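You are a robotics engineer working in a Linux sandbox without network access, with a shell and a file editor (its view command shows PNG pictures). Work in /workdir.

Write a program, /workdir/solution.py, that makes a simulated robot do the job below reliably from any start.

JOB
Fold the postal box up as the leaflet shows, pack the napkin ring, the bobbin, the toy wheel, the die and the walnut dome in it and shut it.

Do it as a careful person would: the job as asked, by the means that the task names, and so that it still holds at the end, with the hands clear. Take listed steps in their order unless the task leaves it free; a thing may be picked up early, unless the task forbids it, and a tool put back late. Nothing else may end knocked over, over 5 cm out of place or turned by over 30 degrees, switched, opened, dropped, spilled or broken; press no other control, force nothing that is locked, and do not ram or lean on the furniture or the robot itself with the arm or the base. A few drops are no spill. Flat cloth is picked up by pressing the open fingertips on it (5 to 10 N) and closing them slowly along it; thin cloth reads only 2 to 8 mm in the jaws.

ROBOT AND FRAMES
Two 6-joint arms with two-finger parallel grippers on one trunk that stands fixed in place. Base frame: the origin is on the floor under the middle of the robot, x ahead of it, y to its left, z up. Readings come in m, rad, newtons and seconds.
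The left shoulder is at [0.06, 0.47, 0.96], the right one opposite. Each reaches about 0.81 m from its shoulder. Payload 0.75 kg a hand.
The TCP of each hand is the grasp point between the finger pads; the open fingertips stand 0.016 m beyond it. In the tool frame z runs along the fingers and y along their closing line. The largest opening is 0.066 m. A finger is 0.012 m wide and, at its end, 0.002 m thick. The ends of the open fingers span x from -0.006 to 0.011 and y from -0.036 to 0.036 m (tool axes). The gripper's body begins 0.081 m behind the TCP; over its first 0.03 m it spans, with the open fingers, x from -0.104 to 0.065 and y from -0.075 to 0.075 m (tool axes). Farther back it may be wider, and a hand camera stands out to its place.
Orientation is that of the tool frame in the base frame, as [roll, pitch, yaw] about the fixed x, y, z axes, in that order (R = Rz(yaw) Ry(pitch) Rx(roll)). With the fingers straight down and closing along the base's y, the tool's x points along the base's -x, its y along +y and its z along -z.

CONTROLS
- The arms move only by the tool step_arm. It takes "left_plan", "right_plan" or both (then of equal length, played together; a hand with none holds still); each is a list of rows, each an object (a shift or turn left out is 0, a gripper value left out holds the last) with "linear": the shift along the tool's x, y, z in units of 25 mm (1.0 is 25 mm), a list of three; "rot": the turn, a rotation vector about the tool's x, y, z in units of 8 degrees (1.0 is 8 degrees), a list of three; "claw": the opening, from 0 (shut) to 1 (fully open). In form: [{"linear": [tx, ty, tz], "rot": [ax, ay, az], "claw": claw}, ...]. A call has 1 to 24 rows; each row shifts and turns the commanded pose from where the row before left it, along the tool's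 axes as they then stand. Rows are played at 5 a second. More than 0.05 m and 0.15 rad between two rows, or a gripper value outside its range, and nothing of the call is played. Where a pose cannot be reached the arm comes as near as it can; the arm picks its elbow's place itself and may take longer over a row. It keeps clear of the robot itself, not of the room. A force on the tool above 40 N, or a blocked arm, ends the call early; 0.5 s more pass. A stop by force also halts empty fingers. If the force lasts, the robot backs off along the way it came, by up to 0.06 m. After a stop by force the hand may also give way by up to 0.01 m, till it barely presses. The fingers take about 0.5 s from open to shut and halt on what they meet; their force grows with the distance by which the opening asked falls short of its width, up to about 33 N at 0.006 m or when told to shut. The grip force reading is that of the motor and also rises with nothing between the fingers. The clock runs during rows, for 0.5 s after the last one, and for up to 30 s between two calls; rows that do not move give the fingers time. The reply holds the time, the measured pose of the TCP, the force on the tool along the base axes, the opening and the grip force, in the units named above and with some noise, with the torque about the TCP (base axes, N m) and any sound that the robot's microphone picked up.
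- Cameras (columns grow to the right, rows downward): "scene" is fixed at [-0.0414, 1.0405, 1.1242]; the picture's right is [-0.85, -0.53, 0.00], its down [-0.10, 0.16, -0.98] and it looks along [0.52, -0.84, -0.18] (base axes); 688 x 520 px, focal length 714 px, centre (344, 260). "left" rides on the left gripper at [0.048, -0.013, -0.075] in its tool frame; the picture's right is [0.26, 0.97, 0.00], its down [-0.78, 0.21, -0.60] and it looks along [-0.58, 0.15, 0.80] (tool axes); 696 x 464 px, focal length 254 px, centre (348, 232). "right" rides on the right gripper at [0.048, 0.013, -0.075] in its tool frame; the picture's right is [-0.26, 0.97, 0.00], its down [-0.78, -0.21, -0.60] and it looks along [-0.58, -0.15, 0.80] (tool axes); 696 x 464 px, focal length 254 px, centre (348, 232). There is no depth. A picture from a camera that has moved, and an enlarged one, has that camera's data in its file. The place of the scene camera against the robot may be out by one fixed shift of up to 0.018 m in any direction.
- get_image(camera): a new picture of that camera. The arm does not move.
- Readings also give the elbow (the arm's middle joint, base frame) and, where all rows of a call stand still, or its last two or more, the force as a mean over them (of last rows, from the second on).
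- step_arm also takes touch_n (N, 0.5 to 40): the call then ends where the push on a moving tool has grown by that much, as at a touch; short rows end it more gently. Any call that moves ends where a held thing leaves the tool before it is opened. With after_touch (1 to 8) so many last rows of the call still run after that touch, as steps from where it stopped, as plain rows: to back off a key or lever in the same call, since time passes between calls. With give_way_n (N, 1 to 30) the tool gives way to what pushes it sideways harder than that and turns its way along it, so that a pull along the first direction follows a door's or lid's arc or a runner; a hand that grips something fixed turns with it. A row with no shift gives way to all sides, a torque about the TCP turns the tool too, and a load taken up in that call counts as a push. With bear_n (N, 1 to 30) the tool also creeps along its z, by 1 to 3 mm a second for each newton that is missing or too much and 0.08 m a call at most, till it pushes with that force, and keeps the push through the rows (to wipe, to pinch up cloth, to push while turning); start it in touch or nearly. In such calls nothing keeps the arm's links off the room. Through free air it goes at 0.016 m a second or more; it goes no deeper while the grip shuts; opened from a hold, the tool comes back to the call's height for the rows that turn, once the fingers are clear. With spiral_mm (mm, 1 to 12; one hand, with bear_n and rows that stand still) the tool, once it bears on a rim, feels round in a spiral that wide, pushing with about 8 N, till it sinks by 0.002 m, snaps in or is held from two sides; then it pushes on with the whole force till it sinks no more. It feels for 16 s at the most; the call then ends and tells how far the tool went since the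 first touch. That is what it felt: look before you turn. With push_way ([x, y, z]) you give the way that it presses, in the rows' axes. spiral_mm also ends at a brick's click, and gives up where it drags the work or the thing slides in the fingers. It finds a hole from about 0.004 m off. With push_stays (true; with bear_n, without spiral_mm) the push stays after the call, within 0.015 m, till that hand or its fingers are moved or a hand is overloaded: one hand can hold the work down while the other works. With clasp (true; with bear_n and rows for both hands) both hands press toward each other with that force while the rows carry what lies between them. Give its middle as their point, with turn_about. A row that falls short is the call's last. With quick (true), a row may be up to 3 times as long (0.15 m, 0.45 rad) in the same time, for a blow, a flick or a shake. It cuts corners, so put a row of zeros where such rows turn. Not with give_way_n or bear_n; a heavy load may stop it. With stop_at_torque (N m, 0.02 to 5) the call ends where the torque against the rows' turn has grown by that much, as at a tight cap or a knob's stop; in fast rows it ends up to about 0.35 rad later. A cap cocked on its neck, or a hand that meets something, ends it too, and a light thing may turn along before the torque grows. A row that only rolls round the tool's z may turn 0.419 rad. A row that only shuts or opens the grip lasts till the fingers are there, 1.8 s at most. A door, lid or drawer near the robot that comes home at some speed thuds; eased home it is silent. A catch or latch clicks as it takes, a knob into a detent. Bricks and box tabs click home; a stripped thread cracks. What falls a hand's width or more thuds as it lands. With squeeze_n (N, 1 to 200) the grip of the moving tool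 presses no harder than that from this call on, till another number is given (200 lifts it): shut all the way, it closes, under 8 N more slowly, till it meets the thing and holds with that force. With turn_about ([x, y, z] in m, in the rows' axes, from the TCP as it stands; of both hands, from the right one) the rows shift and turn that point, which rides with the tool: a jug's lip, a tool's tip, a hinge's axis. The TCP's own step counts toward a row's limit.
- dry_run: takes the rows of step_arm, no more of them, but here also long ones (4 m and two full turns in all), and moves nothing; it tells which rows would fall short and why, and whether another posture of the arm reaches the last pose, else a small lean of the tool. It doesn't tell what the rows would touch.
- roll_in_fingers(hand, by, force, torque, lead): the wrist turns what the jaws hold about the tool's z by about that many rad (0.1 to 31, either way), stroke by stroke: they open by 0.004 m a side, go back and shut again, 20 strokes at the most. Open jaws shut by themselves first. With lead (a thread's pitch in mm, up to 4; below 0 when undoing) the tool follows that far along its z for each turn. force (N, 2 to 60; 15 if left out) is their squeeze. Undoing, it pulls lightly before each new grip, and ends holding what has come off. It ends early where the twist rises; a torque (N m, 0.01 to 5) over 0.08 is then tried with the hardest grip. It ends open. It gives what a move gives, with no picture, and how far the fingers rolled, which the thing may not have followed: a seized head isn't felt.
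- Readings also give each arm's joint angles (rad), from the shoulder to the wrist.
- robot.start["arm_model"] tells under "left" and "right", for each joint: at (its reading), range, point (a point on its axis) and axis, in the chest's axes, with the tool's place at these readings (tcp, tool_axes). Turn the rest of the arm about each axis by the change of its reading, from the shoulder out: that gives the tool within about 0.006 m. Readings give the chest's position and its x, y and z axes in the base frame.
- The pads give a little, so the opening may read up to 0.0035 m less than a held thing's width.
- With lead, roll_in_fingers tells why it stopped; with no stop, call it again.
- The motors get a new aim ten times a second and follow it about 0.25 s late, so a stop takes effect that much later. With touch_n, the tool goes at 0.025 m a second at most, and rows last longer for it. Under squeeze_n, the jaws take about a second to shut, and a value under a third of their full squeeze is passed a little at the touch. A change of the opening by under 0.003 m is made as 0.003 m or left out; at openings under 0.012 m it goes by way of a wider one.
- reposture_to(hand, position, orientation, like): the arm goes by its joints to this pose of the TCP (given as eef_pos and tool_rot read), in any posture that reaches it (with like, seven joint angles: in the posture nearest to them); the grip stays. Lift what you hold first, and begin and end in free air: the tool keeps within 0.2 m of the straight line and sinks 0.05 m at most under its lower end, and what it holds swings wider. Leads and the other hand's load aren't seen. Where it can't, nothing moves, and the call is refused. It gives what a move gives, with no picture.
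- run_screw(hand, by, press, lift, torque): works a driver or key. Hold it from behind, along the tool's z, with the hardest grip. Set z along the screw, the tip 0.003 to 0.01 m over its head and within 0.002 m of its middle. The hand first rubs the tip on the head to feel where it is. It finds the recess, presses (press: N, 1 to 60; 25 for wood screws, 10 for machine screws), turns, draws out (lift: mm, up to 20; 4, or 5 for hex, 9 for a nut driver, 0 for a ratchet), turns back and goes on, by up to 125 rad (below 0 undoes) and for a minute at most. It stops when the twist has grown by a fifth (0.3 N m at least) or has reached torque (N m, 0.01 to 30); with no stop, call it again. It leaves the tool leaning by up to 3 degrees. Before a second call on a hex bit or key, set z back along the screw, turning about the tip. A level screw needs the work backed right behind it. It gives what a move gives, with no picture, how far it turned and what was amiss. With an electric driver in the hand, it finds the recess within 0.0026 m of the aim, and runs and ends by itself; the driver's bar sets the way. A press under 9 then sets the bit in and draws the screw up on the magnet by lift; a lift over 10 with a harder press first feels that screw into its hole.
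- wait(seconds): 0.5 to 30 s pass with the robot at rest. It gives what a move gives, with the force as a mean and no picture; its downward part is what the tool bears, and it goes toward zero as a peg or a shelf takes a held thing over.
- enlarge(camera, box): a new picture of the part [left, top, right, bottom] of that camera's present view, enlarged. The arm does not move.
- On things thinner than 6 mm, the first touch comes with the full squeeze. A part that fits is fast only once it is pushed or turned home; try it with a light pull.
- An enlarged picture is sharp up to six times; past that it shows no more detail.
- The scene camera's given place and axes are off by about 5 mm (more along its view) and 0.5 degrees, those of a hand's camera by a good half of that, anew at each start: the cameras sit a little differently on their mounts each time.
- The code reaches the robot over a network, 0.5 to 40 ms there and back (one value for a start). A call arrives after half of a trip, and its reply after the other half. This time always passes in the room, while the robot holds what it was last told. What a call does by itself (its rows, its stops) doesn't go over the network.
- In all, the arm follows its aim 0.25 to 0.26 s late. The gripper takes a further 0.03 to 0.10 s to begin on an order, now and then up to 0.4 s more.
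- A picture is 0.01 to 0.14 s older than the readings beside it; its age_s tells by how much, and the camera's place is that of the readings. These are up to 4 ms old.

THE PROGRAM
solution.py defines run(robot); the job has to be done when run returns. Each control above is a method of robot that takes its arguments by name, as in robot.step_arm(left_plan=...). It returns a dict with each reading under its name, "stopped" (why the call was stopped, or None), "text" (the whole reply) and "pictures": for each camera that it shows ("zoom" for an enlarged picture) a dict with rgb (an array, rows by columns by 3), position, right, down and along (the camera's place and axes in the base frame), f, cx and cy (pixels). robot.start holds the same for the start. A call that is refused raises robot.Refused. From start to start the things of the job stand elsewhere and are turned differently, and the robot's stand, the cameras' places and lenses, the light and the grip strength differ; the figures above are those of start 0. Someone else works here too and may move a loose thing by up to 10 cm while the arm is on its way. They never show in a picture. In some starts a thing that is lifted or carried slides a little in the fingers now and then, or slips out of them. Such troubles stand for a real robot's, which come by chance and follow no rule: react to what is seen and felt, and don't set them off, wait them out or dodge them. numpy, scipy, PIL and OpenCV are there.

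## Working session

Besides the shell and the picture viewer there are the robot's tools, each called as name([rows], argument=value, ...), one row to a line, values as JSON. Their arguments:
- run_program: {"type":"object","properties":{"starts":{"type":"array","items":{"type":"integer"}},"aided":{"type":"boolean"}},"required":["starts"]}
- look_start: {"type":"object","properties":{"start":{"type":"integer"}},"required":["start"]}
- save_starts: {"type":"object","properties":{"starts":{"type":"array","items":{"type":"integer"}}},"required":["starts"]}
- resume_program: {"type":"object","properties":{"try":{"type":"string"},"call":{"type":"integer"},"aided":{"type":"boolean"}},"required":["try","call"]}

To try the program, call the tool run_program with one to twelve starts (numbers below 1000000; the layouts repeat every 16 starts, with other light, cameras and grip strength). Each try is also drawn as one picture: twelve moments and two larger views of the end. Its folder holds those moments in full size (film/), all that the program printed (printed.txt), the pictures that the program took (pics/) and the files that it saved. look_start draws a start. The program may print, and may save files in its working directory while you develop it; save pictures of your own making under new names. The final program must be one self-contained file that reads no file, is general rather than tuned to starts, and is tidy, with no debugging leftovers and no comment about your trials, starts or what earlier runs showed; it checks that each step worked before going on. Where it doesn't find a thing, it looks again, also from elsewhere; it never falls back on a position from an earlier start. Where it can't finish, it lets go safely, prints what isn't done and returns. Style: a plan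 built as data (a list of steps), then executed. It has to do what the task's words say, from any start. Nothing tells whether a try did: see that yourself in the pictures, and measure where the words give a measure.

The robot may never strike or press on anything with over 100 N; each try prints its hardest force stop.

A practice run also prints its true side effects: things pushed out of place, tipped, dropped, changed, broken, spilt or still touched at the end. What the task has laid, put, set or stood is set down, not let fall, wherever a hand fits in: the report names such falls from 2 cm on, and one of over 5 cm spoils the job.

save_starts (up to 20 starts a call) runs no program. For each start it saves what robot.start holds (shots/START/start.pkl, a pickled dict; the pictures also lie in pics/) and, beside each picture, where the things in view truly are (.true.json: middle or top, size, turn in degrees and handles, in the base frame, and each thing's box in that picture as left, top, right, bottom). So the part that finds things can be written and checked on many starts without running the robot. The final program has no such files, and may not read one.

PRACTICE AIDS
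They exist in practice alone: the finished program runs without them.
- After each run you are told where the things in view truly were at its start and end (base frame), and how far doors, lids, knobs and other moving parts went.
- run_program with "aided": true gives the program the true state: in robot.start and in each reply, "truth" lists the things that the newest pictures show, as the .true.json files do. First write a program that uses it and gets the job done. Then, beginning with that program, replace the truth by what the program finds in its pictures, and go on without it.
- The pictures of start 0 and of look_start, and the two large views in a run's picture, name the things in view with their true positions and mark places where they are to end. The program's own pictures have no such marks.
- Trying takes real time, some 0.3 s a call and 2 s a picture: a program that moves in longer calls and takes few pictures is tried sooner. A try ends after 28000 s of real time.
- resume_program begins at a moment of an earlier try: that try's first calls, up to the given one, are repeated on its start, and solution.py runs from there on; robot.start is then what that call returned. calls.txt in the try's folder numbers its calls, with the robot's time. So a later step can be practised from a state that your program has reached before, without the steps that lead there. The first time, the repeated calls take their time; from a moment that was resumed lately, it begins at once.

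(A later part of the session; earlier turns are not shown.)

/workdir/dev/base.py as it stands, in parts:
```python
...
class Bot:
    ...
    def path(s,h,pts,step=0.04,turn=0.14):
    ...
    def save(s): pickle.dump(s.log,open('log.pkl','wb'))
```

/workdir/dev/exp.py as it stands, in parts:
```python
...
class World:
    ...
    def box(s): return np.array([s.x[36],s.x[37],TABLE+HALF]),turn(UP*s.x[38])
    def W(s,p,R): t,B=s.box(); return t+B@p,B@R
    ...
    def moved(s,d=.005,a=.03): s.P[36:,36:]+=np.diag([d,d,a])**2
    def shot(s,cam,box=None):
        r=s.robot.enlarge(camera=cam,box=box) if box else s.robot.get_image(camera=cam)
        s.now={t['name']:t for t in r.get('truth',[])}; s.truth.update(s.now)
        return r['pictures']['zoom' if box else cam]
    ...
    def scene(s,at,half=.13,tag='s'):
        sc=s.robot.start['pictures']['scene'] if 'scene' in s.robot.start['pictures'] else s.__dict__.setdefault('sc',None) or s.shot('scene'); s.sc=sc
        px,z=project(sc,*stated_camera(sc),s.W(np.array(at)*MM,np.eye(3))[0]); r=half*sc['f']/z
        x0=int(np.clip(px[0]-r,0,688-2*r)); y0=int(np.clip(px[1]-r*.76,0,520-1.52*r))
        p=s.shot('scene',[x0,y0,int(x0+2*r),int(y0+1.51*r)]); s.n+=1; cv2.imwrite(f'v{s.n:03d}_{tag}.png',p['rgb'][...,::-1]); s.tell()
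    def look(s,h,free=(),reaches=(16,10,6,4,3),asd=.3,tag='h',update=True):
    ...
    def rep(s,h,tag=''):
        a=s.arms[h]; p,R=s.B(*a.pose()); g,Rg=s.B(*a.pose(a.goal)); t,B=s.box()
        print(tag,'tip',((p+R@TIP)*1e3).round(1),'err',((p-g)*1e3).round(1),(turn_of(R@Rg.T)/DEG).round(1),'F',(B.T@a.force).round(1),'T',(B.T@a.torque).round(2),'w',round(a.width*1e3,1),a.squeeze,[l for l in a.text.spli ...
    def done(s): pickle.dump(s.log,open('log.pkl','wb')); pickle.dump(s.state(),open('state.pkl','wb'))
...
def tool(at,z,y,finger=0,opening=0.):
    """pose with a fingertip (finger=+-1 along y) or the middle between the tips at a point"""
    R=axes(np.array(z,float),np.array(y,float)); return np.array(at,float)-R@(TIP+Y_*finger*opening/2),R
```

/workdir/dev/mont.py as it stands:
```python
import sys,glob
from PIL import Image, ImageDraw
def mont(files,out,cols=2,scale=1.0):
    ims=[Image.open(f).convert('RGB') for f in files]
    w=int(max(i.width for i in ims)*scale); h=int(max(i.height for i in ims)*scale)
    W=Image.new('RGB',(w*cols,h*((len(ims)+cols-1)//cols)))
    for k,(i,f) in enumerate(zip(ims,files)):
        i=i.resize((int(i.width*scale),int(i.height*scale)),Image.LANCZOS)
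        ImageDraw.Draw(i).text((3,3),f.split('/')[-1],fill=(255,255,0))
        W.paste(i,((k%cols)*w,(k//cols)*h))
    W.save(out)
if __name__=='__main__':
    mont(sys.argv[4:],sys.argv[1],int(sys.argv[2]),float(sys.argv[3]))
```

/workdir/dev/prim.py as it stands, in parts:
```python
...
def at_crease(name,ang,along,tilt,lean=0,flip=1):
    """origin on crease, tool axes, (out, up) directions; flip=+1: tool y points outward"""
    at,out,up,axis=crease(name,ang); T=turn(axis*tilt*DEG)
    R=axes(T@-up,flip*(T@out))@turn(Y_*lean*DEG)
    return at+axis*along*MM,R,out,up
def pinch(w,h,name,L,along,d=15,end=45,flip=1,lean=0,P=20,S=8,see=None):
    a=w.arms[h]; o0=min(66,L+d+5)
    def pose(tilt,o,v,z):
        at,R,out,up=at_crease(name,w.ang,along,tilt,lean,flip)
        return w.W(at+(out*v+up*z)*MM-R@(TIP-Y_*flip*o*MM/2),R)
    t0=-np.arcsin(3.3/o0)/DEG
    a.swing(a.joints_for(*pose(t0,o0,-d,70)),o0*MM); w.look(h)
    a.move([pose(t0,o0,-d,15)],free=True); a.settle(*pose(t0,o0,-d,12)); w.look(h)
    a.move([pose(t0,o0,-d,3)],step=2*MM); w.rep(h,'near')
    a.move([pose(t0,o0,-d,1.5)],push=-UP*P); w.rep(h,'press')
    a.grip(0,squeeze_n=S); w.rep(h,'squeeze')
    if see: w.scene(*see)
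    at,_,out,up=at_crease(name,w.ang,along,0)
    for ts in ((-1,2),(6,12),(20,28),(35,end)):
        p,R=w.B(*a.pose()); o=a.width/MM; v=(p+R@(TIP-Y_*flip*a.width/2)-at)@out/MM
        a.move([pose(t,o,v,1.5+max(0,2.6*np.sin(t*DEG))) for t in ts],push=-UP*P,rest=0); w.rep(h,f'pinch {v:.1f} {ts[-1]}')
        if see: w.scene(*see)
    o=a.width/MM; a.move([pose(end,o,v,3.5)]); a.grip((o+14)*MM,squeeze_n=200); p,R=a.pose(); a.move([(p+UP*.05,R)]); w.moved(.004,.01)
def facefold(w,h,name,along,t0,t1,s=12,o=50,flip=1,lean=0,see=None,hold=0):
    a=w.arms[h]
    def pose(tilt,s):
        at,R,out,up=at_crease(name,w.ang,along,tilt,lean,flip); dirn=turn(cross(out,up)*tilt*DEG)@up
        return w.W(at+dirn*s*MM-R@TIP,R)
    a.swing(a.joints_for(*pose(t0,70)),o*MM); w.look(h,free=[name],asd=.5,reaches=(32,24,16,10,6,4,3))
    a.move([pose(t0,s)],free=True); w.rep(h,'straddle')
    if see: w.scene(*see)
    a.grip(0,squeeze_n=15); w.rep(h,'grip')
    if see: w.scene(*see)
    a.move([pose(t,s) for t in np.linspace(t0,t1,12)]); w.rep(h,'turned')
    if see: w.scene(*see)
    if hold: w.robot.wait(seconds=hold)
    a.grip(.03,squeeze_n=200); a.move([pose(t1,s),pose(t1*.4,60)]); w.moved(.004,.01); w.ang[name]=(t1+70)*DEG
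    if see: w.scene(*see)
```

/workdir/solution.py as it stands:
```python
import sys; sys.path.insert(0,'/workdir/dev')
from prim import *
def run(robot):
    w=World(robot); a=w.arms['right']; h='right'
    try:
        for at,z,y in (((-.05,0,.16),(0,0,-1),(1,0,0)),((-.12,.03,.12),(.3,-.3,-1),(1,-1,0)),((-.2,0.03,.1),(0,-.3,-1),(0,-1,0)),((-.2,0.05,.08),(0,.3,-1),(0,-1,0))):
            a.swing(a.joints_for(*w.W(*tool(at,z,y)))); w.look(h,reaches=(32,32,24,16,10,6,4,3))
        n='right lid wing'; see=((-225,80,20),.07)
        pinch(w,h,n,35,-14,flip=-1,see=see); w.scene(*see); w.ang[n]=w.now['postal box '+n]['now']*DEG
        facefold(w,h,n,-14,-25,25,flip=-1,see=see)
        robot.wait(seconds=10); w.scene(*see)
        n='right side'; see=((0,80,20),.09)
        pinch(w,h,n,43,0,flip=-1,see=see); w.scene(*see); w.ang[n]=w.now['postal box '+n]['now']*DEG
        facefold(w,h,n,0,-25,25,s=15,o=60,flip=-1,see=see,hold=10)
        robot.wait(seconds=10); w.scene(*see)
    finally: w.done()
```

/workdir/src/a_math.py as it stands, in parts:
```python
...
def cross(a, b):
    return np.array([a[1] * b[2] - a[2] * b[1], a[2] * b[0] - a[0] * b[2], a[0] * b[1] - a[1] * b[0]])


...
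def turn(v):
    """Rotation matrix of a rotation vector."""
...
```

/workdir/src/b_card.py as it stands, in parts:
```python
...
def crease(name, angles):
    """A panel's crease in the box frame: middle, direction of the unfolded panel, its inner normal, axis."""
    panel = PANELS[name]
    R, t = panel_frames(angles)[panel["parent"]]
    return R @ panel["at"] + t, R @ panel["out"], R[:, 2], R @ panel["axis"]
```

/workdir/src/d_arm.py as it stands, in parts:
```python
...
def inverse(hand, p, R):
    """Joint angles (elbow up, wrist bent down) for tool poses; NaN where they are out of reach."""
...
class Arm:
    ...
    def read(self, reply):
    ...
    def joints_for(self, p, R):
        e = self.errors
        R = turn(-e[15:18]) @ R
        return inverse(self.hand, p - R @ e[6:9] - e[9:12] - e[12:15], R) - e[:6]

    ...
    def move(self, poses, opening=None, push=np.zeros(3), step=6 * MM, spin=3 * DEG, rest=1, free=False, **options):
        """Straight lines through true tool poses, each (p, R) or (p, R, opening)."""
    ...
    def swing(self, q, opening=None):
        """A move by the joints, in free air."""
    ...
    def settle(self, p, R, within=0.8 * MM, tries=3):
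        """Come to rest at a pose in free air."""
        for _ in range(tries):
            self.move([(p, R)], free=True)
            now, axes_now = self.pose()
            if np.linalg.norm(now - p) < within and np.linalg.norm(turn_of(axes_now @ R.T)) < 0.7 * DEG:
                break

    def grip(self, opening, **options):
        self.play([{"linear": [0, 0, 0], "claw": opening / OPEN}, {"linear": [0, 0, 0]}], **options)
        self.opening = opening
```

run_program(starts=[14], aided=true)

```text
start 14: the program crashed; ended at 93 s after 61 calls; force stops 0; side effects: post box is still touched; picture: runs/011_start14/film.png
truly, at the start (base frame, m): postal box middle [0.531, -0.196, 0.741], turned -175.0 degrees; napkin ring middle [0.456, 0.033, 0.754], turned -90.0 degrees; postal box inside top [0.531, -0.197, 0.743], turned -175.0 degrees; bobbin middle [0.549, 0.169, 0.756], turned -86.0 degrees; toy wheel middle [0.604, 0.059, 0.75], turned -82.0 degrees; die middle [0.572, 0.23, 0.755], turned -72.0 degrees; walnut dome middle [0.642, 0.137, 0.754], turned -84.0 degrees; postal box right side middle [0.428, -0.205, 0.741], turned to 0.0 degrees (shut 90.0, open 0.0); postal box right front ear middle [0.418, -0.095, 0.741], turned to -0.0 degrees (shut 90.0, open 0.0); postal box right back ear middle [0.438, -0.312, 0.741], turned to 0.0 degrees (shut 90.0, open 0.0); postal box front wall middle [0.521, -0.088, 0.741], turned to -0.0 degrees (shut 90.0, open 0.0); postal box wall top middle [0.519, -0.063, 0.741], turned to 0.0 degrees (shut 90.0, open 0.0); postal box inner wall middle [0.517, -0.039, 0.741], turned to 0.0 degrees (shut 90.0, open 0.0); postal box back wall middle [0.54, -0.304, 0.741], turned to -0.0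 degrees (shut 90.0, open 0.0); brass corner pin middle [0.347, 0.433, 0.788], turned -90.0 degrees; brass corner pin middle [0.299, 0.433, 0.788], turned -90.0 degrees
truly, at the end (base frame, m): postal box middle [0.511, -0.201, 0.741], turned -175.0 degrees; napkin ring middle [0.456, 0.033, 0.754], turned -90.0 degrees; postal box inside top [0.512, -0.203, 0.743], turned -175.0 degrees; bobbin middle [0.549, 0.169, 0.756], turned -86.0 degrees; toy wheel middle [0.604, 0.059, 0.75], turned -82.0 degrees; die middle [0.572, 0.23, 0.755], turned -72.0 degrees; walnut dome middle [0.642, 0.137, 0.754], turned -84.0 degrees; postal box right side middle [0.409, -0.21, 0.742], turned to 0.3 degrees (shut 90.0, open 0.0); postal box right back ear middle [0.418, -0.317, 0.742], turned to 0.3 degrees (shut 90.0, open 0.0); postal box back wall middle [0.521, -0.309, 0.741], turned to 0.1 degrees (shut 90.0, open 0.0); postal box right front ear middle [0.399, -0.1, 0.742], turned to 0.0 degrees (shut 90.0, open 0.0); postal box front wall middle [0.502, -0.093, 0.742], turned to 0.0 degrees (shut 90.0, open 0.0); postal box wall top middle [0.5, -0.069, 0.742], turned to -0.0 degrees (shut 90.0, open 0.0); postal box left side middle [0.614, -0.192, 0.742], turned to 0.1 degrees (shut 90.0, open 0.0); postal box inner wall middle [0.498, -0.044, 0.742], turned to -0.0 degrees (shut 90.0, open 0.0); postal box left back ear middle [0.623, -0.3, 0.742], turned to 0.2 degrees (shut 90.0, open 0.0)
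truly, parts that move: postal box right side turns from 90 (shut) to 0 (open) degrees: 0 at the start, 0 to 0.3 on the way, 0.3 at the end; postal box right front ear turns from 90 (shut) to 0 (open) degrees: -0 at the start, -0 to -0 on the way, 0 at the end; postal box right back ear turns from 90 (shut) to 0 (open) degrees: 0 at the start, 0 to 0.3 on the way, 0.3 at the end; postal box front wall turns from 90 (shut) to 0 (open) degrees: -0 at the start, -0 to 0.1 on the way, 0 at the end; postal box wall top turns from 90 (shut) to 0 (open) degrees: 0 at the start, 0 to 0 on the way, -0 at the end; postal box inner wall turns from 90 (shut) to 0 (open) degrees: 0 at the start, 0 to 0 on the way, -0 at the end; postal box back wall turns from 90 (shut) to 0 (open) degrees: -0 at the start, -0.2 to 0.1 on the way, 0.1 at the end; postal box left side turns from 90 (shut) to 0 (open) degrees: 0 at the start, 0 to 0.1 on the way, 0.1 at the end
Traceback (most recent call last):
  File "solution.py", line 13, in run
    pinch(w,h,n,43,0,flip=-1,see=see); w.scene(*see); w.ang[n]=w.now['postal box '+n]['now']*DEG
    ~~~~~^^^^^^^^^^^^^^^^^^^^^^^^^^^^
  File "/workdir/dev/prim.py", line 22, in pinch
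    a.move([pose(t,o,v,1.5+max(0,2.6*np.sin(t*DEG))) for t in ts],push=-UP*P,rest=0); w.rep(h,f'pinch {v:.1f} {ts[-1]}')
    ~~~~~~^^^^^^^^^^^^^^^^^^^^^^^^^^^^^^^^^^^^^^^^^^^^^^^^^^^^^^^^^^^^^^^^^^^^^^^^^^
  File "/workdir/src/d_arm.py", line 132, in move
    raise Failed(f"out of the {self.hand} arm's reach")
exp.Failed: out of the right arm's reach
```

```bash
cd /workdir/runs/011_start14; tail -n +11 out.txt | cut -c1-150
```

```text
  look 5 83 1.0 dx [-0.1 -0.1  0.2] [-0.  0.  0.] box [ 0.5334 -0.1964] -174.6 {}
    TRUE {} [([0.531, -0.196, 0.741], -175.0, 0)]
  look 6 59 1.0 dx [-0.1  0.   0.1] [ 0.  0. -0.] box [ 0.5333 -0.1964] -174.6 {}
    TRUE {} [([0.531, -0.196, 0.741], -175.0, 0)]
near tip [-224.6   89.5    2.7] err [0.3 0.1 1.4] [-0.1 -0.2 -0.2] F [-0.9  1.4  1.7] T [0.1 0.  0. ] w 55.0 0.1 []
press tip [-225.1   90.1    0. ] err [-0.1  0.7  0.2] [-0.  0. -0.] F [-0.3 -5.1 25.3] T [ 0.8  -0.12  0.06] w 54.5 0.0 []
squeeze tip [-225.3   92.7   -0.3] err [-0.2  3.1 -0.2] [ 0.3  0.1 -0. ] F [-0.8  1.7 28.4] T [ 0.23 -0.04  0.06] w 49.0 5.9 []
    TRUE {} [([0.53, -0.196, 0.742], -175.0, 0)]
pinch -8.8 2 tip [-225.3   89.8    1.6] err [-0.3 -2.6 -0.8] [-0.9  0.1 -0. ] F [ 0.4  1.7 14.4] T [-0.47 -0.04 -0.02] w 40.0 0.4 []
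    TRUE {} [([0.529, -0.196, 0.742], -175.0, 0)]
pinch -7.2 12 tip [-225.5   83.6    2.9] err [-0.4 -5.4 -3.2] [-1.2  0.1 -0.1] F [ 0.5  0.7 13.4] T [-0.25 -0.07  0.01] w 15.0 0.7 []
    TRUE {} [([0.525, -0.197, 0.742], -176.0, 0)]
pinch -0.7 28 tip [-226.    80.7    1.2] err [-0.8 -1.9 -4.8] [-1.4  0.4  0.1] F [-0.1 14.4 21.2] T [ 0.13 -0.11  0.  ] w 0.0 24.2 []
    TRUE {} [([0.523, -0.198, 0.742], -176.0, 0)]
pinch 3.7 45 tip [-225.9   72.5    0.9] err [-0.8 -7.6 -1.9] [-2.8  0.4  0.1] F [-0.7 16.7 30.4] T [ 0.28 -0.17  0.12] w 0.0 24.2 []
    TRUE {} [([0.531, -0.198, 0.742], -176.0, 0)]
    TRUE {} [([0.531, -0.197, 0.742], -176.0, 0)]
  look 13 104 1.0 dx [-1.1 -4.6  0.1] [0.  0.1 1. ] box [ 0.5316 -0.1974] -175.5 {'right lid wing': -1}
    TRUE {} [([0.531, -0.197, 0.742], -176.0, 0)]
straddle tip [-221.4   79.7   11.7] err [ 3.5 -2.3  0.8] [-0.2 -0.4  0.1] F [-1.1  4.8  7.2] T [ 0.25 -0.01  0.01] w 49.9 0.0 []
    TRUE {} [([0.532, -0.197, 0.742], -176.0, 0)]
grip tip [-219.9   77.7   11.2] err [ 4.8 -4.2  0.2] [-0.6 -0.8  0.1] F [-0.2  3.2  2.2] T [ 0.04 -0.02  0.01] w 0.0 20.2 []
    TRUE {} [([0.532, -0.197, 0.742], -176.0, 0)]
turned tip [-236.7   72.3    8. ] err [-11.    0.4  -2.7] [-0.   3.5 -1.3] F [-0.7  5.9  1.2] T [-0.12 -0.01 -0.02] w 0.0 20.8 []
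    TRUE {} [([0.532, -0.197, 0.742], -176.0, 0)]
    TRUE {} [([0.532, -0.196, 0.742], -176.0, 0)]
    TRUE {} [([0.532, -0.196, 0.742], -176.0, 0)]
  look 19 157 1.0 dx [-1.1  4.4  0.1] [ 0.  -0.   0.1] box [ 0.5355 -0.1964] -175.7 {}
    TRUE {} [([0.532, -0.196, 0.742], -176.0, 0)]
  look 20 127 1.0 dx [ 0.3 -0.1 -0. ] [-0.  0.  0.] box [ 0.5355 -0.1966] -175.7 {}
    TRUE {} [([0.532, -0.196, 0.742], -176.0, 0)]
near tip [-1.  99.2  1.3] err [-1.   1.2 -0. ] [ 0.1  0.1 -0.1] F [ 0.6 -1.7  1.4] T [0.09 0.06 0.  ] w 63.0 0.0 []
press tip [ -1.7 100.1  -0.1] err [-1.7  2.1  0.1] [ 0.3  0.1 -0.2] F [ 2.6 -6.5 28. ] T [ 0.94 -0.07  0.1 ] w 62.6 0.0 []
squeeze tip [ -1.6 101.7  -0.1] err [-1.6  3.7  0.1] [ 0.4 -0.  -0.2] F [ 2.7 -2.2 28.5] T [-0.13 -0.09 -0.04] w 58.9 7.5 []
    TRUE {} [([0.529, -0.197, 0.741], -176.0, 0)]
pinch -9.2 2 tip [ -3.4 101.3   2.1] err [-3.4 -0.4 -0.5] [-0.1  0.2  0.3] F [ 0.4 -2.5 15.7] T [-0.52 -0.07  0.05] w 46.7 2.7 []
    TRUE {} [([0.524, -0.198, 0.741], -176.0, 0)]
pinch -3.5 12 tip [-4.7 97.8  4.1] err [-4.5 -2.8 -2.7] [-1.2  0.7  0.9] F [ 0.2 -1.3 15.3] T [-0.43 -0.18 -0.02] w 29.4 1.0 []
    TRUE {} [([0.519, -0.199, 0.741], -175.0, 0)]
pinch 1.8 28 tip [-6.9 90.5  1.1] err [-6.2 -5.2 -8.2] [-2.6  1.9  1.4] F [ 0.1  3.1 18.9] T [-0.05 -0.18 -0.05] w 0.0 24.4 []
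    TRUE {} [([0.511, -0.201, 0.741], -175.0, 0)]
```

```bash
cd /workdir; python - <<'E'
s=open('dev/prim.py').read()
i=s.index('def pinch'); j=s.index('def facefold')
s=s[:i]+'''def pinch(w,h,name,L,along,end=45,flip=1,lean=0,P=18,over=3,see=None):
    a=w.arms[h]; o0=L+12
    def pose(tilt,o,v,z):
        at,R,out,up=at_crease(name,w.ang,along,tilt,lean,flip)
        return w.W(at+(out*v+up*z)*MM-R@(TIP-Y_*flip*o*MM/2),R)
    t0=-np.arcsin(3.0/(L+4))/DEG
    a.swing(a.joints_for(*pose(t0,o0,-6,70)),o0*MM); w.look(h)
    a.move([pose(t0,o0,-6,15)],free=True); a.settle(*pose(t0,o0,-6,12)); w.look(h)
    a.move([pose(t0,o0,-6,3)],step=2*MM); w.rep(h,'near')
    a.move([pose(t0,o0,-6,1.5)],push=-UP*P); w.rep(h,'press')
    a.grip((L-over)*MM); w.rep(h,'squeeze')
    if see: w.scene(*see)
    at,_,out,up=at_crease(name,w.ang,along,0)
    p,R=w.B(*a.pose()); o=a.width/MM; v=(p+R@(TIP-Y_*flip*a.width/2)-at)@out/MM
    for ts in ((-1,2),(6,12),(20,28),(33,end)):
        a.move([pose(t,o,v,1.5+max(0,2.6*np.sin(t*DEG))) for t in ts],push=-UP*P,rest=0); w.rep(h,f'pinch {v:.1f} {ts[-1]}')
        if see: w.scene(*see)
    a.move([pose(end,o,v,3.5)]); a.grip((o+14)*MM); p,R=a.pose(); a.move([(p+UP*.05,R)]); w.moved(.004,.01)
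'''+s[j:]
open('dev/prim.py','w').write(s)
s=open('solution.py').read()
s=s.replace("pinch(w,h,n,43,0,","pinch(w,h,n,43,-50,end=40,").replace("facefold(w,h,n,0,-25,25,s=15","facefold(w,h,n,-30,-25,25,s=15").replace("see=((0,80,20)","see=((-40,80,20)")
s=s.replace("facefold(w,h,n,-14,-25,25,flip=-1,","facefold(w,h,n,-14,-20,25,flip=-1,lean=0,")
open('solution.py','w').write(s)
E
python - <<'E'
import sys; sys.path.insert(0,'/workdir/dev')
from prim import *
for n in ('right side','right lid wing'): print(crease(n,{}))
B=turn(UP*95*DEG); t=np.array([.531,-.196,.7415])
for n,al in (('right lid wing',-14),('right side',-50),('right side',-30)):
  for tilt in (-25,0,25,45):
    at,R,out,up=at_crease(n,{},al,tilt,0,-1); print(n,tilt,inverse('right',t+B@(at-R@TIP),B@R).round(2))
E
```

```text
(array([0.    , 0.0815, 0.    ]), array([0., 1., 0.]), array([0., 0., 1.]), array([1., 0., 0.]))
(array([-0.211,  0.077,  0.   ]), array([0., 1., 0.]), array([0., 0., 1.]), array([1., 0., 0.]))
right lid wing -25 [ 0.1   0.46  2.2  -0.12  0.05  1.7 ]
right lid wing 0 [0.1  0.58 1.83 0.   0.74 1.58]
right lid wing 25 [0.1  0.85 1.35 0.   1.38 1.58]
right lid wing 45 [0.09 1.16 0.86 0.01 1.9  1.58]
right side -25 [ 0.6   0.53  2.03 -0.84  0.28  2.86]
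right side 0 [0.5  0.65 1.67 0.   0.82 1.98]
right side 25 [0.43 0.93 1.18 0.14 1.45 1.87]
right side 45 [0.39 1.3  0.57 0.24 2.02 1.9 ]
right side -25 [ 0.64  0.55  1.99 -0.8   0.32  2.86]
right side 0 [0.54 0.67 1.63 0.   0.84 2.02]
right side 25 [0.46 0.95 1.13 0.16 1.47 1.9 ]
right side 45 [0.43 1.37 0.42 0.27 2.09 1.95]
```

```bash
cd /workdir; sed -i 's/facefold(w,h,n,-14,-20,25,flip=-1,lean=0,/facefold(w,h,n,-14,-20,25,flip=-1,lean=-25,/; s/pinch(w,h,n,43,-50,end=40,/pinch(w,h,n,43,-50,end=38,/; s/facefold(w,h,n,-30,-25,25,s=15,o=60,/facefold(w,h,n,-30,-22,25,s=15,o=60,lean=-10,/' solution.py
python - <<'E'
import sys; sys.path.insert(0,'/workdir/dev')
from prim import *
B=turn(UP*95*DEG); t=np.array([.531,-.196,.7415])
for n,al,l in (('right lid wing',-14,-25),('right side',-30,-10),('right side',-30,10)):
  for tilt in (-22,0,25):
    at,R,out,up=at_crease(n,{},al,tilt,l,-1); print(n,tilt,inverse('right',t+B@(at-R@TIP),B@R).round(2))
E
```

```text
right lid wing -22 [ 0.36  0.55  2.08 -1.14  0.58  2.93]
right lid wing 0 [ 0.31  0.65  1.77 -0.55  0.91  2.18]
right lid wing 25 [ 0.28  0.89  1.34 -0.35  1.43  1.8 ]
right side -22 [ 0.71  0.6   1.86 -0.71  0.58  2.81]
right side 0 [ 0.61  0.72  1.54 -0.18  0.98  2.2 ]
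right side 25 [0.53 1.01 1.02 0.02 1.58 1.97]
right side -22 [ 0.54  0.53  2.03 -0.03  0.17  2.02]
right side 0 [0.46 0.64 1.7  0.24 0.74 1.77]
right side 25 [0.4  0.91 1.23 0.3  1.38 1.81]
```

run_program(starts=[14], aided=true)

```text
start 14: the program ran to its end; ended at 131 s after 79 calls; force stops 0; side effects: none; picture: runs/012_start14/film.png
truly, at the start (base frame, m): postal box middle [0.531, -0.196, 0.741], turned -175.0 degrees; napkin ring middle [0.456, 0.033, 0.754], turned -90.0 degrees; postal box inside top [0.531, -0.197, 0.743], turned -175.0 degrees; bobbin middle [0.549, 0.169, 0.756], turned -86.0 degrees; toy wheel middle [0.604, 0.059, 0.75], turned -82.0 degrees; die middle [0.572, 0.23, 0.755], turned -72.0 degrees; walnut dome middle [0.642, 0.137, 0.754], turned -84.0 degrees; postal box right side middle [0.428, -0.205, 0.741], turned to 0.0 degrees (shut 90.0, open 0.0); postal box right front ear middle [0.418, -0.095, 0.741], turned to -0.0 degrees (shut 90.0, open 0.0); postal box right back ear middle [0.438, -0.312, 0.741], turned to 0.0 degrees (shut 90.0, open 0.0); postal box front wall middle [0.521, -0.088, 0.741], turned to -0.0 degrees (shut 90.0, open 0.0); postal box wall top middle [0.519, -0.063, 0.741], turned to 0.0 degrees (shut 90.0, open 0.0); postal box inner wall middle [0.517, -0.039, 0.741], turned to 0.0 degrees (shut 90.0, open 0.0); postal box back wall middle [0.54, -0.304, 0.741], turned to -0.0 degrees (shut 90.0, open 0.0); brass corner pin middle [0.347, 0.433, 0.788], turned -90.0 degrees; brass corner pin middle [0.299, 0.433, 0.788], turned -90.0 degrees
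truly, at the end (base frame, m): postal box middle [0.536, -0.193, 0.741], turned -173.0 degrees; napkin ring middle [0.456, 0.033, 0.754], turned -90.0 degrees; postal box inside top [0.536, -0.195, 0.743], turned -173.0 degrees; bobbin middle [0.549, 0.169, 0.756], turned -86.0 degrees; die middle [0.572, 0.23, 0.755], turned -72.0 degrees; walnut dome middle [0.642, 0.137, 0.754], turned -84.0 degrees; postal box right side middle [0.433, -0.206, 0.742], turned to 0.2 degrees (shut 90.0, open 0.0); postal box right back ear middle [0.447, -0.313, 0.742], turned to 0.6 degrees (shut 90.0, open 0.0); postal box back wall middle [0.549, -0.301, 0.742], turned to 0.0 degrees (shut 90.0, open 0.0); postal box right front ear middle [0.42, -0.096, 0.742], turned to 0.0 degrees (shut 90.0, open 0.0); postal box front wall middle [0.523, -0.086, 0.742], turned to 0.3 degrees (shut 90.0, open 0.0); postal box left side middle [0.638, -0.181, 0.741], turned to -0.0 degrees (shut 90.0, open 0.0); postal box wall top middle [0.52, -0.061, 0.742], turned to -0.0 degrees (shut 90.0, open 0.0); postal box right lid wing middle [0.469, -0.417, 0.742], turned to 0.8 degrees (shut 90.0, open 0.0); postal box left back ear middle [0.651, -0.288, 0.742], turned to 0.0 degrees (shut 90.0, open 0.0); postal box lid middle [0.561, -0.403, 0.742], turned to -0.0 degrees (shut 90.0, open 0.0)
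truly, parts that move: postal box right side turns from 90 (shut) to 0 (open) degrees: 0 at the start, 0 to 5.2 on the way, 0.2 at the end; postal box right front ear turns from 90 (shut) to 0 (open) degrees: -0 at the start, -0 to -0 on the way, 0 at the end; postal box right back ear turns from 90 (shut) to 0 (open) degrees: 0 at the start, 0 to 0.6 on the way, 0.6 at the end; postal box front wall turns from 90 (shut) to 0 (open) degrees: -0 at the start, -0 to 0.4 on the way, 0.3 at the end; postal box wall top turns from 90 (shut) to 0 (open) degrees: 0 at the start, 0 to 0 on the way, -0 at the end; postal box inner wall turns from 90 (shut) to 0 (open) degrees: 0 at the start, 0 to 0 on the way, 0 at the end; postal box back wall turns from 90 (shut) to 0 (open) degrees: -0 at the start, -0.2 to 0.2 on the way, 0 at the end; postal box left side turns from 90 (shut) to 0 (open) degrees: 0 at the start, 0 to 0 on the way, -0 at the end
```

```bash
cd /workdir/runs/012_start14; tail -n +15 out.txt | cut -c1-150
```

```text
near tip [-223.6   94.4    0.7] err [ 1.4 -0.  -0.5] [-0.1 -0.3 -0.3] F [ 0.1 -1.5  1.4] T [0.13 0.03 0.02] w 46.9 0.0 []
press tip [-223.7   94.8    0.3] err [1.2 0.4 0.6] [-0.1 -0.3 -0. ] F [ 0.  -4.2 23.8] T [0.47 0.03 0.  ] w 46.2 0.1 []
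squeeze tip [-223.7   97.6   -0.4] err [ 1.2  3.1 -0.1] [ 0.4 -0.3  0. ] F [-0.   1.4 26.4] T [-0.01  0.01 -0.02] w 33.4 2.9 []
    TRUE {} [([0.53, -0.196, 0.742], -175.0, 0)]
pinch 4.0 2 tip [-223.6   97.9    1.3] err [ 1.4  0.4 -0.9] [-0.5 -0.1  0.1] F [ 1.5  4.  16.7] T [-0.4  -0.12  0.01] w 33.1 3.2 []
    TRUE {'right lid wing': 2} [([0.53, -0.196, 0.742], -175.0, 0)]
pinch 4.0 12 tip [-224.1   96.5    4. ] err [ 0.8 -0.6 -1.4] [-0.8 -0.2  0.2] F [ 0.1  7.8 18.5] T [-0.31 -0.04  0.03] w 31.1 0.0 []
    TRUE {'right lid wing': 1} [([0.53, -0.196, 0.742], -175.0, 0)]
pinch 4.0 28 tip [-224.1   93.5    7.7] err [ 1.  -1.9 -2.7] [-1.2  0.   0.1] F [-0.1 14.8 24. ] T [-0.08 -0.14  0.05] w 29.0 0.0 []
    TRUE {'right lid wing': 1} [([0.53, -0.196, 0.742], -175.0, 0)]
pinch 4.0 45 tip [-224.2   87.3   11.1] err [ 0.8 -5.  -3.6] [-2.3  0.1  0.2] F [ 0.5 17.  27.5] T [ 0.04 -0.14  0.08] w 28.1 0.0 []
    TRUE {'right lid wing': 1} [([0.533, -0.196, 0.742], -175.0, 0)]
    TRUE {'right lid wing': 1} [([0.533, -0.196, 0.742], -175.0, 0)]
  look 13 100 1.0 dx [-0.2  3.4  0.1] [ 0.  -0.  -0.2] box [ 0.5359 -0.1956] -174.4 {'right lid wing': 2}
    TRUE {'right lid wing': 1} [([0.533, -0.196, 0.742], -175.0, 0)]
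straddle tip [-223.4   79.5   12.9] err [ 1.5 -1.5  1.7] [-0.2 -0.2  0.2] F [-0.   6.1  6.5] T [ 0.2   0.06 -0.1 ] w 50.1 0.4 []
    TRUE {} [([0.534, -0.195, 0.742], -174.0, 0)]
grip tip [-223.1   77.8   11.1] err [ 1.8 -3.2 -0.2] [-0.4 -0.3  0.3] F [-0.5  2.6  2.3] T [ 0.03  0.02 -0.06] w 0.0 9.6 []
    TRUE {} [([0.535, -0.194, 0.742], -174.0, 0)]
turned tip [-225.3   73.4    7.6] err [-0.2  1.4 -3.3] [ 0.2  0.4 -0.4] F [-1.2  6.1  1.5] T [-0.14 -0.04  0.06] w 0.0 10.3 []
    TRUE {} [([0.535, -0.194, 0.742], -174.0, 0)]
    TRUE {'right lid wing': 1} [([0.538, -0.194, 0.742], -173.0, 0)]
    TRUE {'right lid wing': 1} [([0.538, -0.194, 0.742], -173.0, 0)]
  look 19 179 0.74 dx [ 1.1  5.  -0.2] [ 0.   0.  -1.4] box [ 0.5407 -0.1943] -173.3 {}
    TRUE {'right lid wing': 1} [([0.538, -0.194, 0.742], -173.0, 0)]
  look 20 121 0.79 dx [-0.1 -0.   0.2] [ 0.   0.  -0.1] box [ 0.5406 -0.1943] -173.2 {}
    TRUE {'right lid wing': 1} [([0.538, -0.194, 0.742], -173.0, 0)]
near tip [-50.8 104.4   1.2] err [-0.7  1.4 -0.1] [ 0.5  0.3 -0.3] F [-1.6  3.6  1.9] T [ 0.16  0.05 -0.01] w 55.0 0.0 []
press tip [-51.2 104.6  -0.1] err [-1.1  1.5  0.1] [ 0.6  0.2 -0.3] F [-0.7 -1.4 19.1] T [ 0.51 -0.03  0.05] w 54.7 0.1 []
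squeeze tip [-50.9 105.1  -0.2] err [-0.9  2.   0.1] [ 0.8  0.3 -0.2] F [-2.7  6.3 23.4] T [-0.49 -0.08  0.02] w 44.4 12.6 []
    TRUE {'right lid wing': 1} [([0.534, -0.194, 0.741], -173.0, 0)]
pinch 1.5 2 tip [-51.  106.1   1.9] err [-0.9  1.  -0.5] [-0.1  0.2 -0.2] F [-0.8  1.  15.5] T [-0.54 -0.12  0.02] w 43.0 8.4 []
    TRUE {'right side': 5, 'right lid wing': 1} [([0.534, -0.194, 0.741], -173.0, 0)]
pinch 1.5 12 tip [-51.3 104.2   5.1] err [-1.1 -0.3 -1.5] [-0.6  0.7  0.3] F [-1.1  3.8 16.8] T [-0.44 -0.09 -0.08] w 39.8 0.1 []
    TRUE {'right lid wing': 1} [([0.534, -0.194, 0.741], -173.0, 0)]
pinch 1.5 28 tip [-51.3 101.4  10.3] err [-0.8 -0.9 -2.7] [-1.3  1.5  1.5] F [-0.6 11.  22.1] T [-0.18 -0.17  0.  ] w 38.2 0.0 []
    TRUE {'right lid wing': 1} [([0.534, -0.194, 0.741], -173.0, 0)]
pinch 1.5 38 tip [-51.5  98.8  12.5] err [-0.8 -1.4 -4. ] [-1.7  1.7  1.9] F [-1.7 15.5 24.1] T [-0.04 -0.2   0.13] w 37.0 0.1 []
    TRUE {'right lid wing': 1} [([0.534, -0.194, 0.741], -173.0, 0)]
    TRUE {'right lid wing': 1} [([0.536, -0.193, 0.741], -173.0, 0)]
  look 27 228 0.79 dx [-0.9 -1.8 -0.1] [ 0.   0.  -0.4] box [ 0.5391 -0.1928] -172.9 {'right side': 1}
    TRUE {'right lid wing': 1} [([0.536, -0.193, 0.741], -173.0, 0)]
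straddle tip [-30.5  86.5  14.6] err [-0.4 -0.7  0.7] [ 0.2  0.1 -0.4] F [-1.3  2.9  1.8] T [ 0.11  0.08 -0.04] w 58.4 0.1 []
    TRUE {'right lid wing': 1} [([0.536, -0.193, 0.741], -173.0, 0)]
grip tip [-30.8  84.4  14.1] err [-0.7 -2.7  0.2] [-0.1 -0.1 -0.4] F [-1.2  2.7  1.6] T [-0.07 -0.06  0.05] w 0.0 24.6 []
    TRUE {'right lid wing': 1} [([0.536, -0.193, 0.741], -173.0, 0)]
turned tip [-30.   75.9  11.6] err [-0.1  0.7 -2. ] [ 0.2 -0.3  0.2] F [-3.7  8.7  1.6] T [-0.14 -0.01  0.03] w 0.0 24.2 []
    TRUE {'right lid wing': 1} [([0.536, -0.193, 0.741], -173.0, 0)]
    TRUE {'right lid wing': 1} [([0.536, -0.193, 0.741], -173.0, 0)]
    TRUE {'right lid wing': 1} [([0.536, -0.193, 0.741], -173.0, 0)]
```

```bash
cd /workdir/runs/012_start14; python - <<'E'
from PIL import Image
ims=[]
for f in ('v021_s.png','v022_s.png','v023_s.png'):
    im=Image.open(f); w,h=im.size; im.crop((w*.2,h*.35,w*.8,h*.95)).resize((620,470),Image.LANCZOS).save('/tmp/'+f)
for f in ('v011_s.png','v013_s.png','v015_s.png','v016_s.png','v017_s.png'):
    im=Image.open('../010_start14/'+f); w,h=im.size; im.crop((w*.3,h*.35,w*.8,h*.85)).resize((620,470),Image.LANCZOS).save('/tmp/x'+f)
E
python ../../dev/mont.py /workdir/pics/a.png 3 0.7 /tmp/v021_s.png /tmp/v022_s.png /tmp/v023_s.png /tmp/xv011_s.png /tmp/xv015_s.png /tmp/xv017_s.png
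```

```text
(no output)
```

View /workdir/pics/a.png

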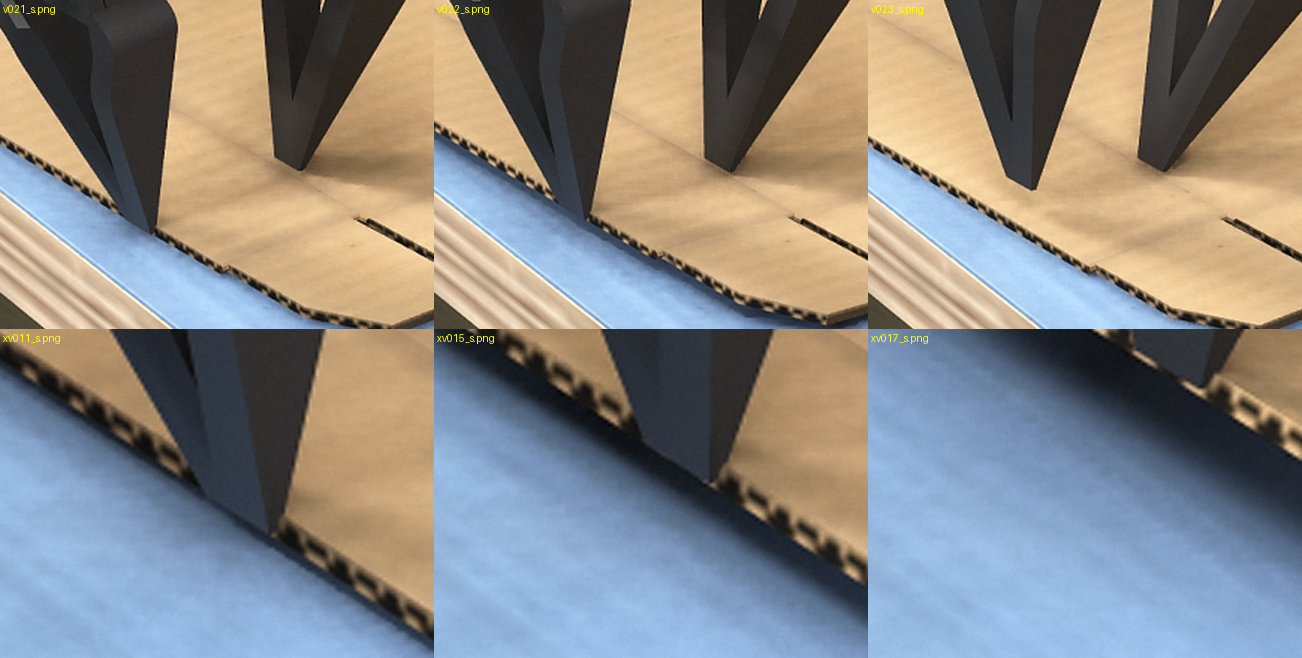

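```bash
cd /workdir; cat >> dev/prim.py <<'E'
def pinch2(w,h,name,L,along,d=12,end=14,flip=1,lean=0,P=20,S=8,P0=10,t1=-2,nudge=4,see=None,first=True):
    a=w.arms[h]; o0=L+d; log=[]
    def pose(tilt,o,v,z,f):  # f=+1 outer tip, -1 inner tip
        at,R,out,up=at_crease(name,w.ang,along,tilt,lean,flip)
        return w.W(at+(out*v+up*z)*MM-R@(TIP+Y_*f*flip*o*MM/2),R)
    def note(tag):
        at,_,out,up=at_crease(name,w.ang,along,0); p,R=w.B(*a.pose()); ax=cross(out,up)
        o=p+R@(TIP+Y_*flip*a.width/2)-at; i=p+R@(TIP-Y_*flip*a.width/2)-at
        log.append(f'{tag}[{o@out/MM-L:.1f} {o@up/MM+1.5:.1f}|{i@out/MM:.1f} {i@up/MM-1.5:.1f} F{a.force[2]:.0f} T{(w.box()[1].T@a.torque)@ax:.2f} S{a.squeeze:.0f}]')
    t0=-np.arcsin(6.5/o0)/DEG
    if first: a.swing(a.joints_for(*pose(t0,o0,L+4,70,1)),o0*MM); w.look(h)
    a.move([pose(t0,o0,L+4,12,1)],opening=o0*MM,free=True,squeeze_n=200); a.settle(*pose(t0,o0,L+4,9,1)); w.look(h)
    a.move([pose(t0,o0,L+4,-.5,1),pose(t0,o0,L-nudge,-.8,1)],step=2*MM); note('nudge')
    a.move([pose(t0,o0,L-nudge,-1.5,1)],push=-UP*P0,rest=0); note('press')
    t=-np.arcsin(2.5/o0)/DEG
    a.move([pose(t,o0,L-nudge,-1.5,1)],push=-UP*P,rest=0); note('both')
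    a.grip(0,squeeze_n=S); note('sq')
    if see: w.scene(*see)
    at,_,out,up=at_crease(name,w.ang,along,0)
    for ts in [(t+1,t+2,t+3),(2,4,6)]+[(t-4,t) for t in np.arange(14,end+1,8)]:
        p,R=w.B(*a.pose()); o=a.width/MM; v=(p+R@(TIP-Y_*flip*a.width/2)-at)@out/MM
        a.move([pose(t,o,v,1.5+max(0,2*np.sin(t*DEG)),-1) for t in ts],push=-UP*P,rest=0); note(f'{ts[-1]:.0f}')
        if see: w.scene(*see)
    w.shot(h); print('TRIAL',name,d,P,S,'->',w.now.get('postal box '+name,{}).get('now'),' '.join(log))
    o=a.width/MM; a.move([pose(ts[-1],o,v,4,-1)],rest=0); a.grip(min(66,o+12)*MM,squeeze_n=200); p,R=a.pose(); a.move([(p+UP*.02,R)]); w.moved(.004,.01)
E
cat > solution.py <<'E'
import sys; sys.path.insert(0,'/workdir/dev')
from prim import *
def run(robot):
    w=World(robot); a=w.arms['right']; h='right'
    try:
        for at,z,y in (((-.05,0,.16),(0,0,-1),(1,0,0)),((-.12,.03,.12),(.3,-.3,-1),(1,-1,0)),((-.2,0.03,.1),(0,-.3,-1),(0,-1,0)),((-.2,0.05,.08),(0,.3,-1),(0,-1,0))):
            a.swing(a.joints_for(*w.W(*tool(at,z,y)))); w.look(h,reaches=(32,32,24,16,10,6,4,3))
        for n,L,al in (('right lid wing',35,-14),('right side',43,-50)):
          for k,(d,P,S) in enumerate(((12,20,8),(12,20,12),(6,20,12),(20,20,8),(12,14,8),(12,26,16))):
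            pinch2(w,h,n,L,al,d=d,P=P,S=S,flip=-1,first=True)
    finally: w.done()
E
```

```text
(no output)
```

run_program(starts=[14], aided=true)

```text
start 14: the program ran to its end; ended at 320 s after 220 calls; force stops 0; side effects: none; picture: runs/013_start14/film.png
truly, at the start (base frame, m): postal box middle [0.531, -0.196, 0.741], turned -175.0 degrees; napkin ring middle [0.456, 0.033, 0.754], turned -90.0 degrees; postal box inside top [0.531, -0.197, 0.743], turned -175.0 degrees; bobbin middle [0.549, 0.169, 0.756], turned -86.0 degrees; toy wheel middle [0.604, 0.059, 0.75], turned -82.0 degrees; die middle [0.572, 0.23, 0.755], turned -72.0 degrees; walnut dome middle [0.642, 0.137, 0.754], turned -84.0 degrees; postal box right side middle [0.428, -0.205, 0.741], turned to 0.0 degrees (shut 90.0, open 0.0); postal box right front ear middle [0.418, -0.095, 0.741], turned to -0.0 degrees (shut 90.0, open 0.0); postal box right back ear middle [0.438, -0.312, 0.741], turned to 0.0 degrees (shut 90.0, open 0.0); postal box front wall middle [0.521, -0.088, 0.741], turned to -0.0 degrees (shut 90.0, open 0.0); postal box wall top middle [0.519, -0.063, 0.741], turned to 0.0 degrees (shut 90.0, open 0.0); postal box inner wall middle [0.517, -0.039, 0.741], turned to 0.0 degrees (shut 90.0, open 0.0); postal box back wall middle [0.54, -0.304, 0.741], turned to -0.0 degrees (shut 90.0, open 0.0); brass corner pin middle [0.347, 0.433, 0.788], turned -90.0 degrees; brass corner pin middle [0.299, 0.433, 0.788], turned -90.0 degrees
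truly, at the end (base frame, m): postal box middle [0.552, -0.197, 0.741], turned -173.0 degrees; napkin ring middle [0.456, 0.033, 0.754], turned -90.0 degrees; postal box inside top [0.552, -0.199, 0.743], turned -173.0 degrees; bobbin middle [0.549, 0.169, 0.756], turned -86.0 degrees; toy wheel middle [0.604, 0.059, 0.75], turned -82.0 degrees; die middle [0.572, 0.23, 0.755], turned -72.0 degrees; walnut dome middle [0.642, 0.137, 0.754], turned -84.0 degrees; postal box right side middle [0.449, -0.209, 0.744], turned to 7.6 degrees (shut 90.0, open 0.0); postal box right back ear middle [0.463, -0.316, 0.744], turned to 0.2 degrees (shut 90.0, open 0.0); postal box back wall middle [0.565, -0.304, 0.742], turned to 0.0 degrees (shut 90.0, open 0.0); postal box right front ear middle [0.436, -0.1, 0.744], turned to 0.3 degrees (shut 90.0, open 0.0); postal box right lid wing middle [0.485, -0.421, 0.742], turned to 0.1 degrees (shut 90.0, open 0.0); postal box front wall middle [0.539, -0.089, 0.742], turned to 0.4 degrees (shut 90.0, open 0.0); postal box lid middle [0.577, -0.407, 0.742], turned to -0.0 degrees (shut 90.0, open 0.0); postal box wall top middle [0.536, -0.065, 0.742], turned to -0.0 degrees (shut 90.0, open 0.0); postal box left side middle [0.654, -0.185, 0.742], turned to 0.3 degrees (shut 90.0, open 0.0)
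truly, parts that move: postal box right side turns from 90 (shut) to 0 (open) degrees: 0 at the start, 0 to 26.5 on the way, 7.6 at the end; postal box right front ear turns from 90 (shut) to 0 (open) degrees: -0 at the start, -0 to 0.3 on the way, 0.3 at the end; postal box right back ear turns from 90 (shut) to 0 (open) degrees: 0 at the start, 0 to 0.2 on the way, 0.2 at the end; postal box front wall turns from 90 (shut) to 0 (open) degrees: -0 at the start, -0 to 0.5 on the way, 0.4 at the end; postal box wall top turns from 90 (shut) to 0 (open) degrees: 0 at the start, 0 to 0 on the way, -0 at the end; postal box inner wall turns from 90 (shut) to 0 (open) degrees: 0 at the start, 0 to 0 on the way, 0 at the end; postal box back wall turns from 90 (shut) to 0 (open) degrees: -0 at the start, -0.1 to 0.3 on the way, 0 at the end; postal box left side turns from 90 (shut) to 0 (open) degrees: 0 at the start, 0 to 0.3 on the way, 0.3 at the end
```

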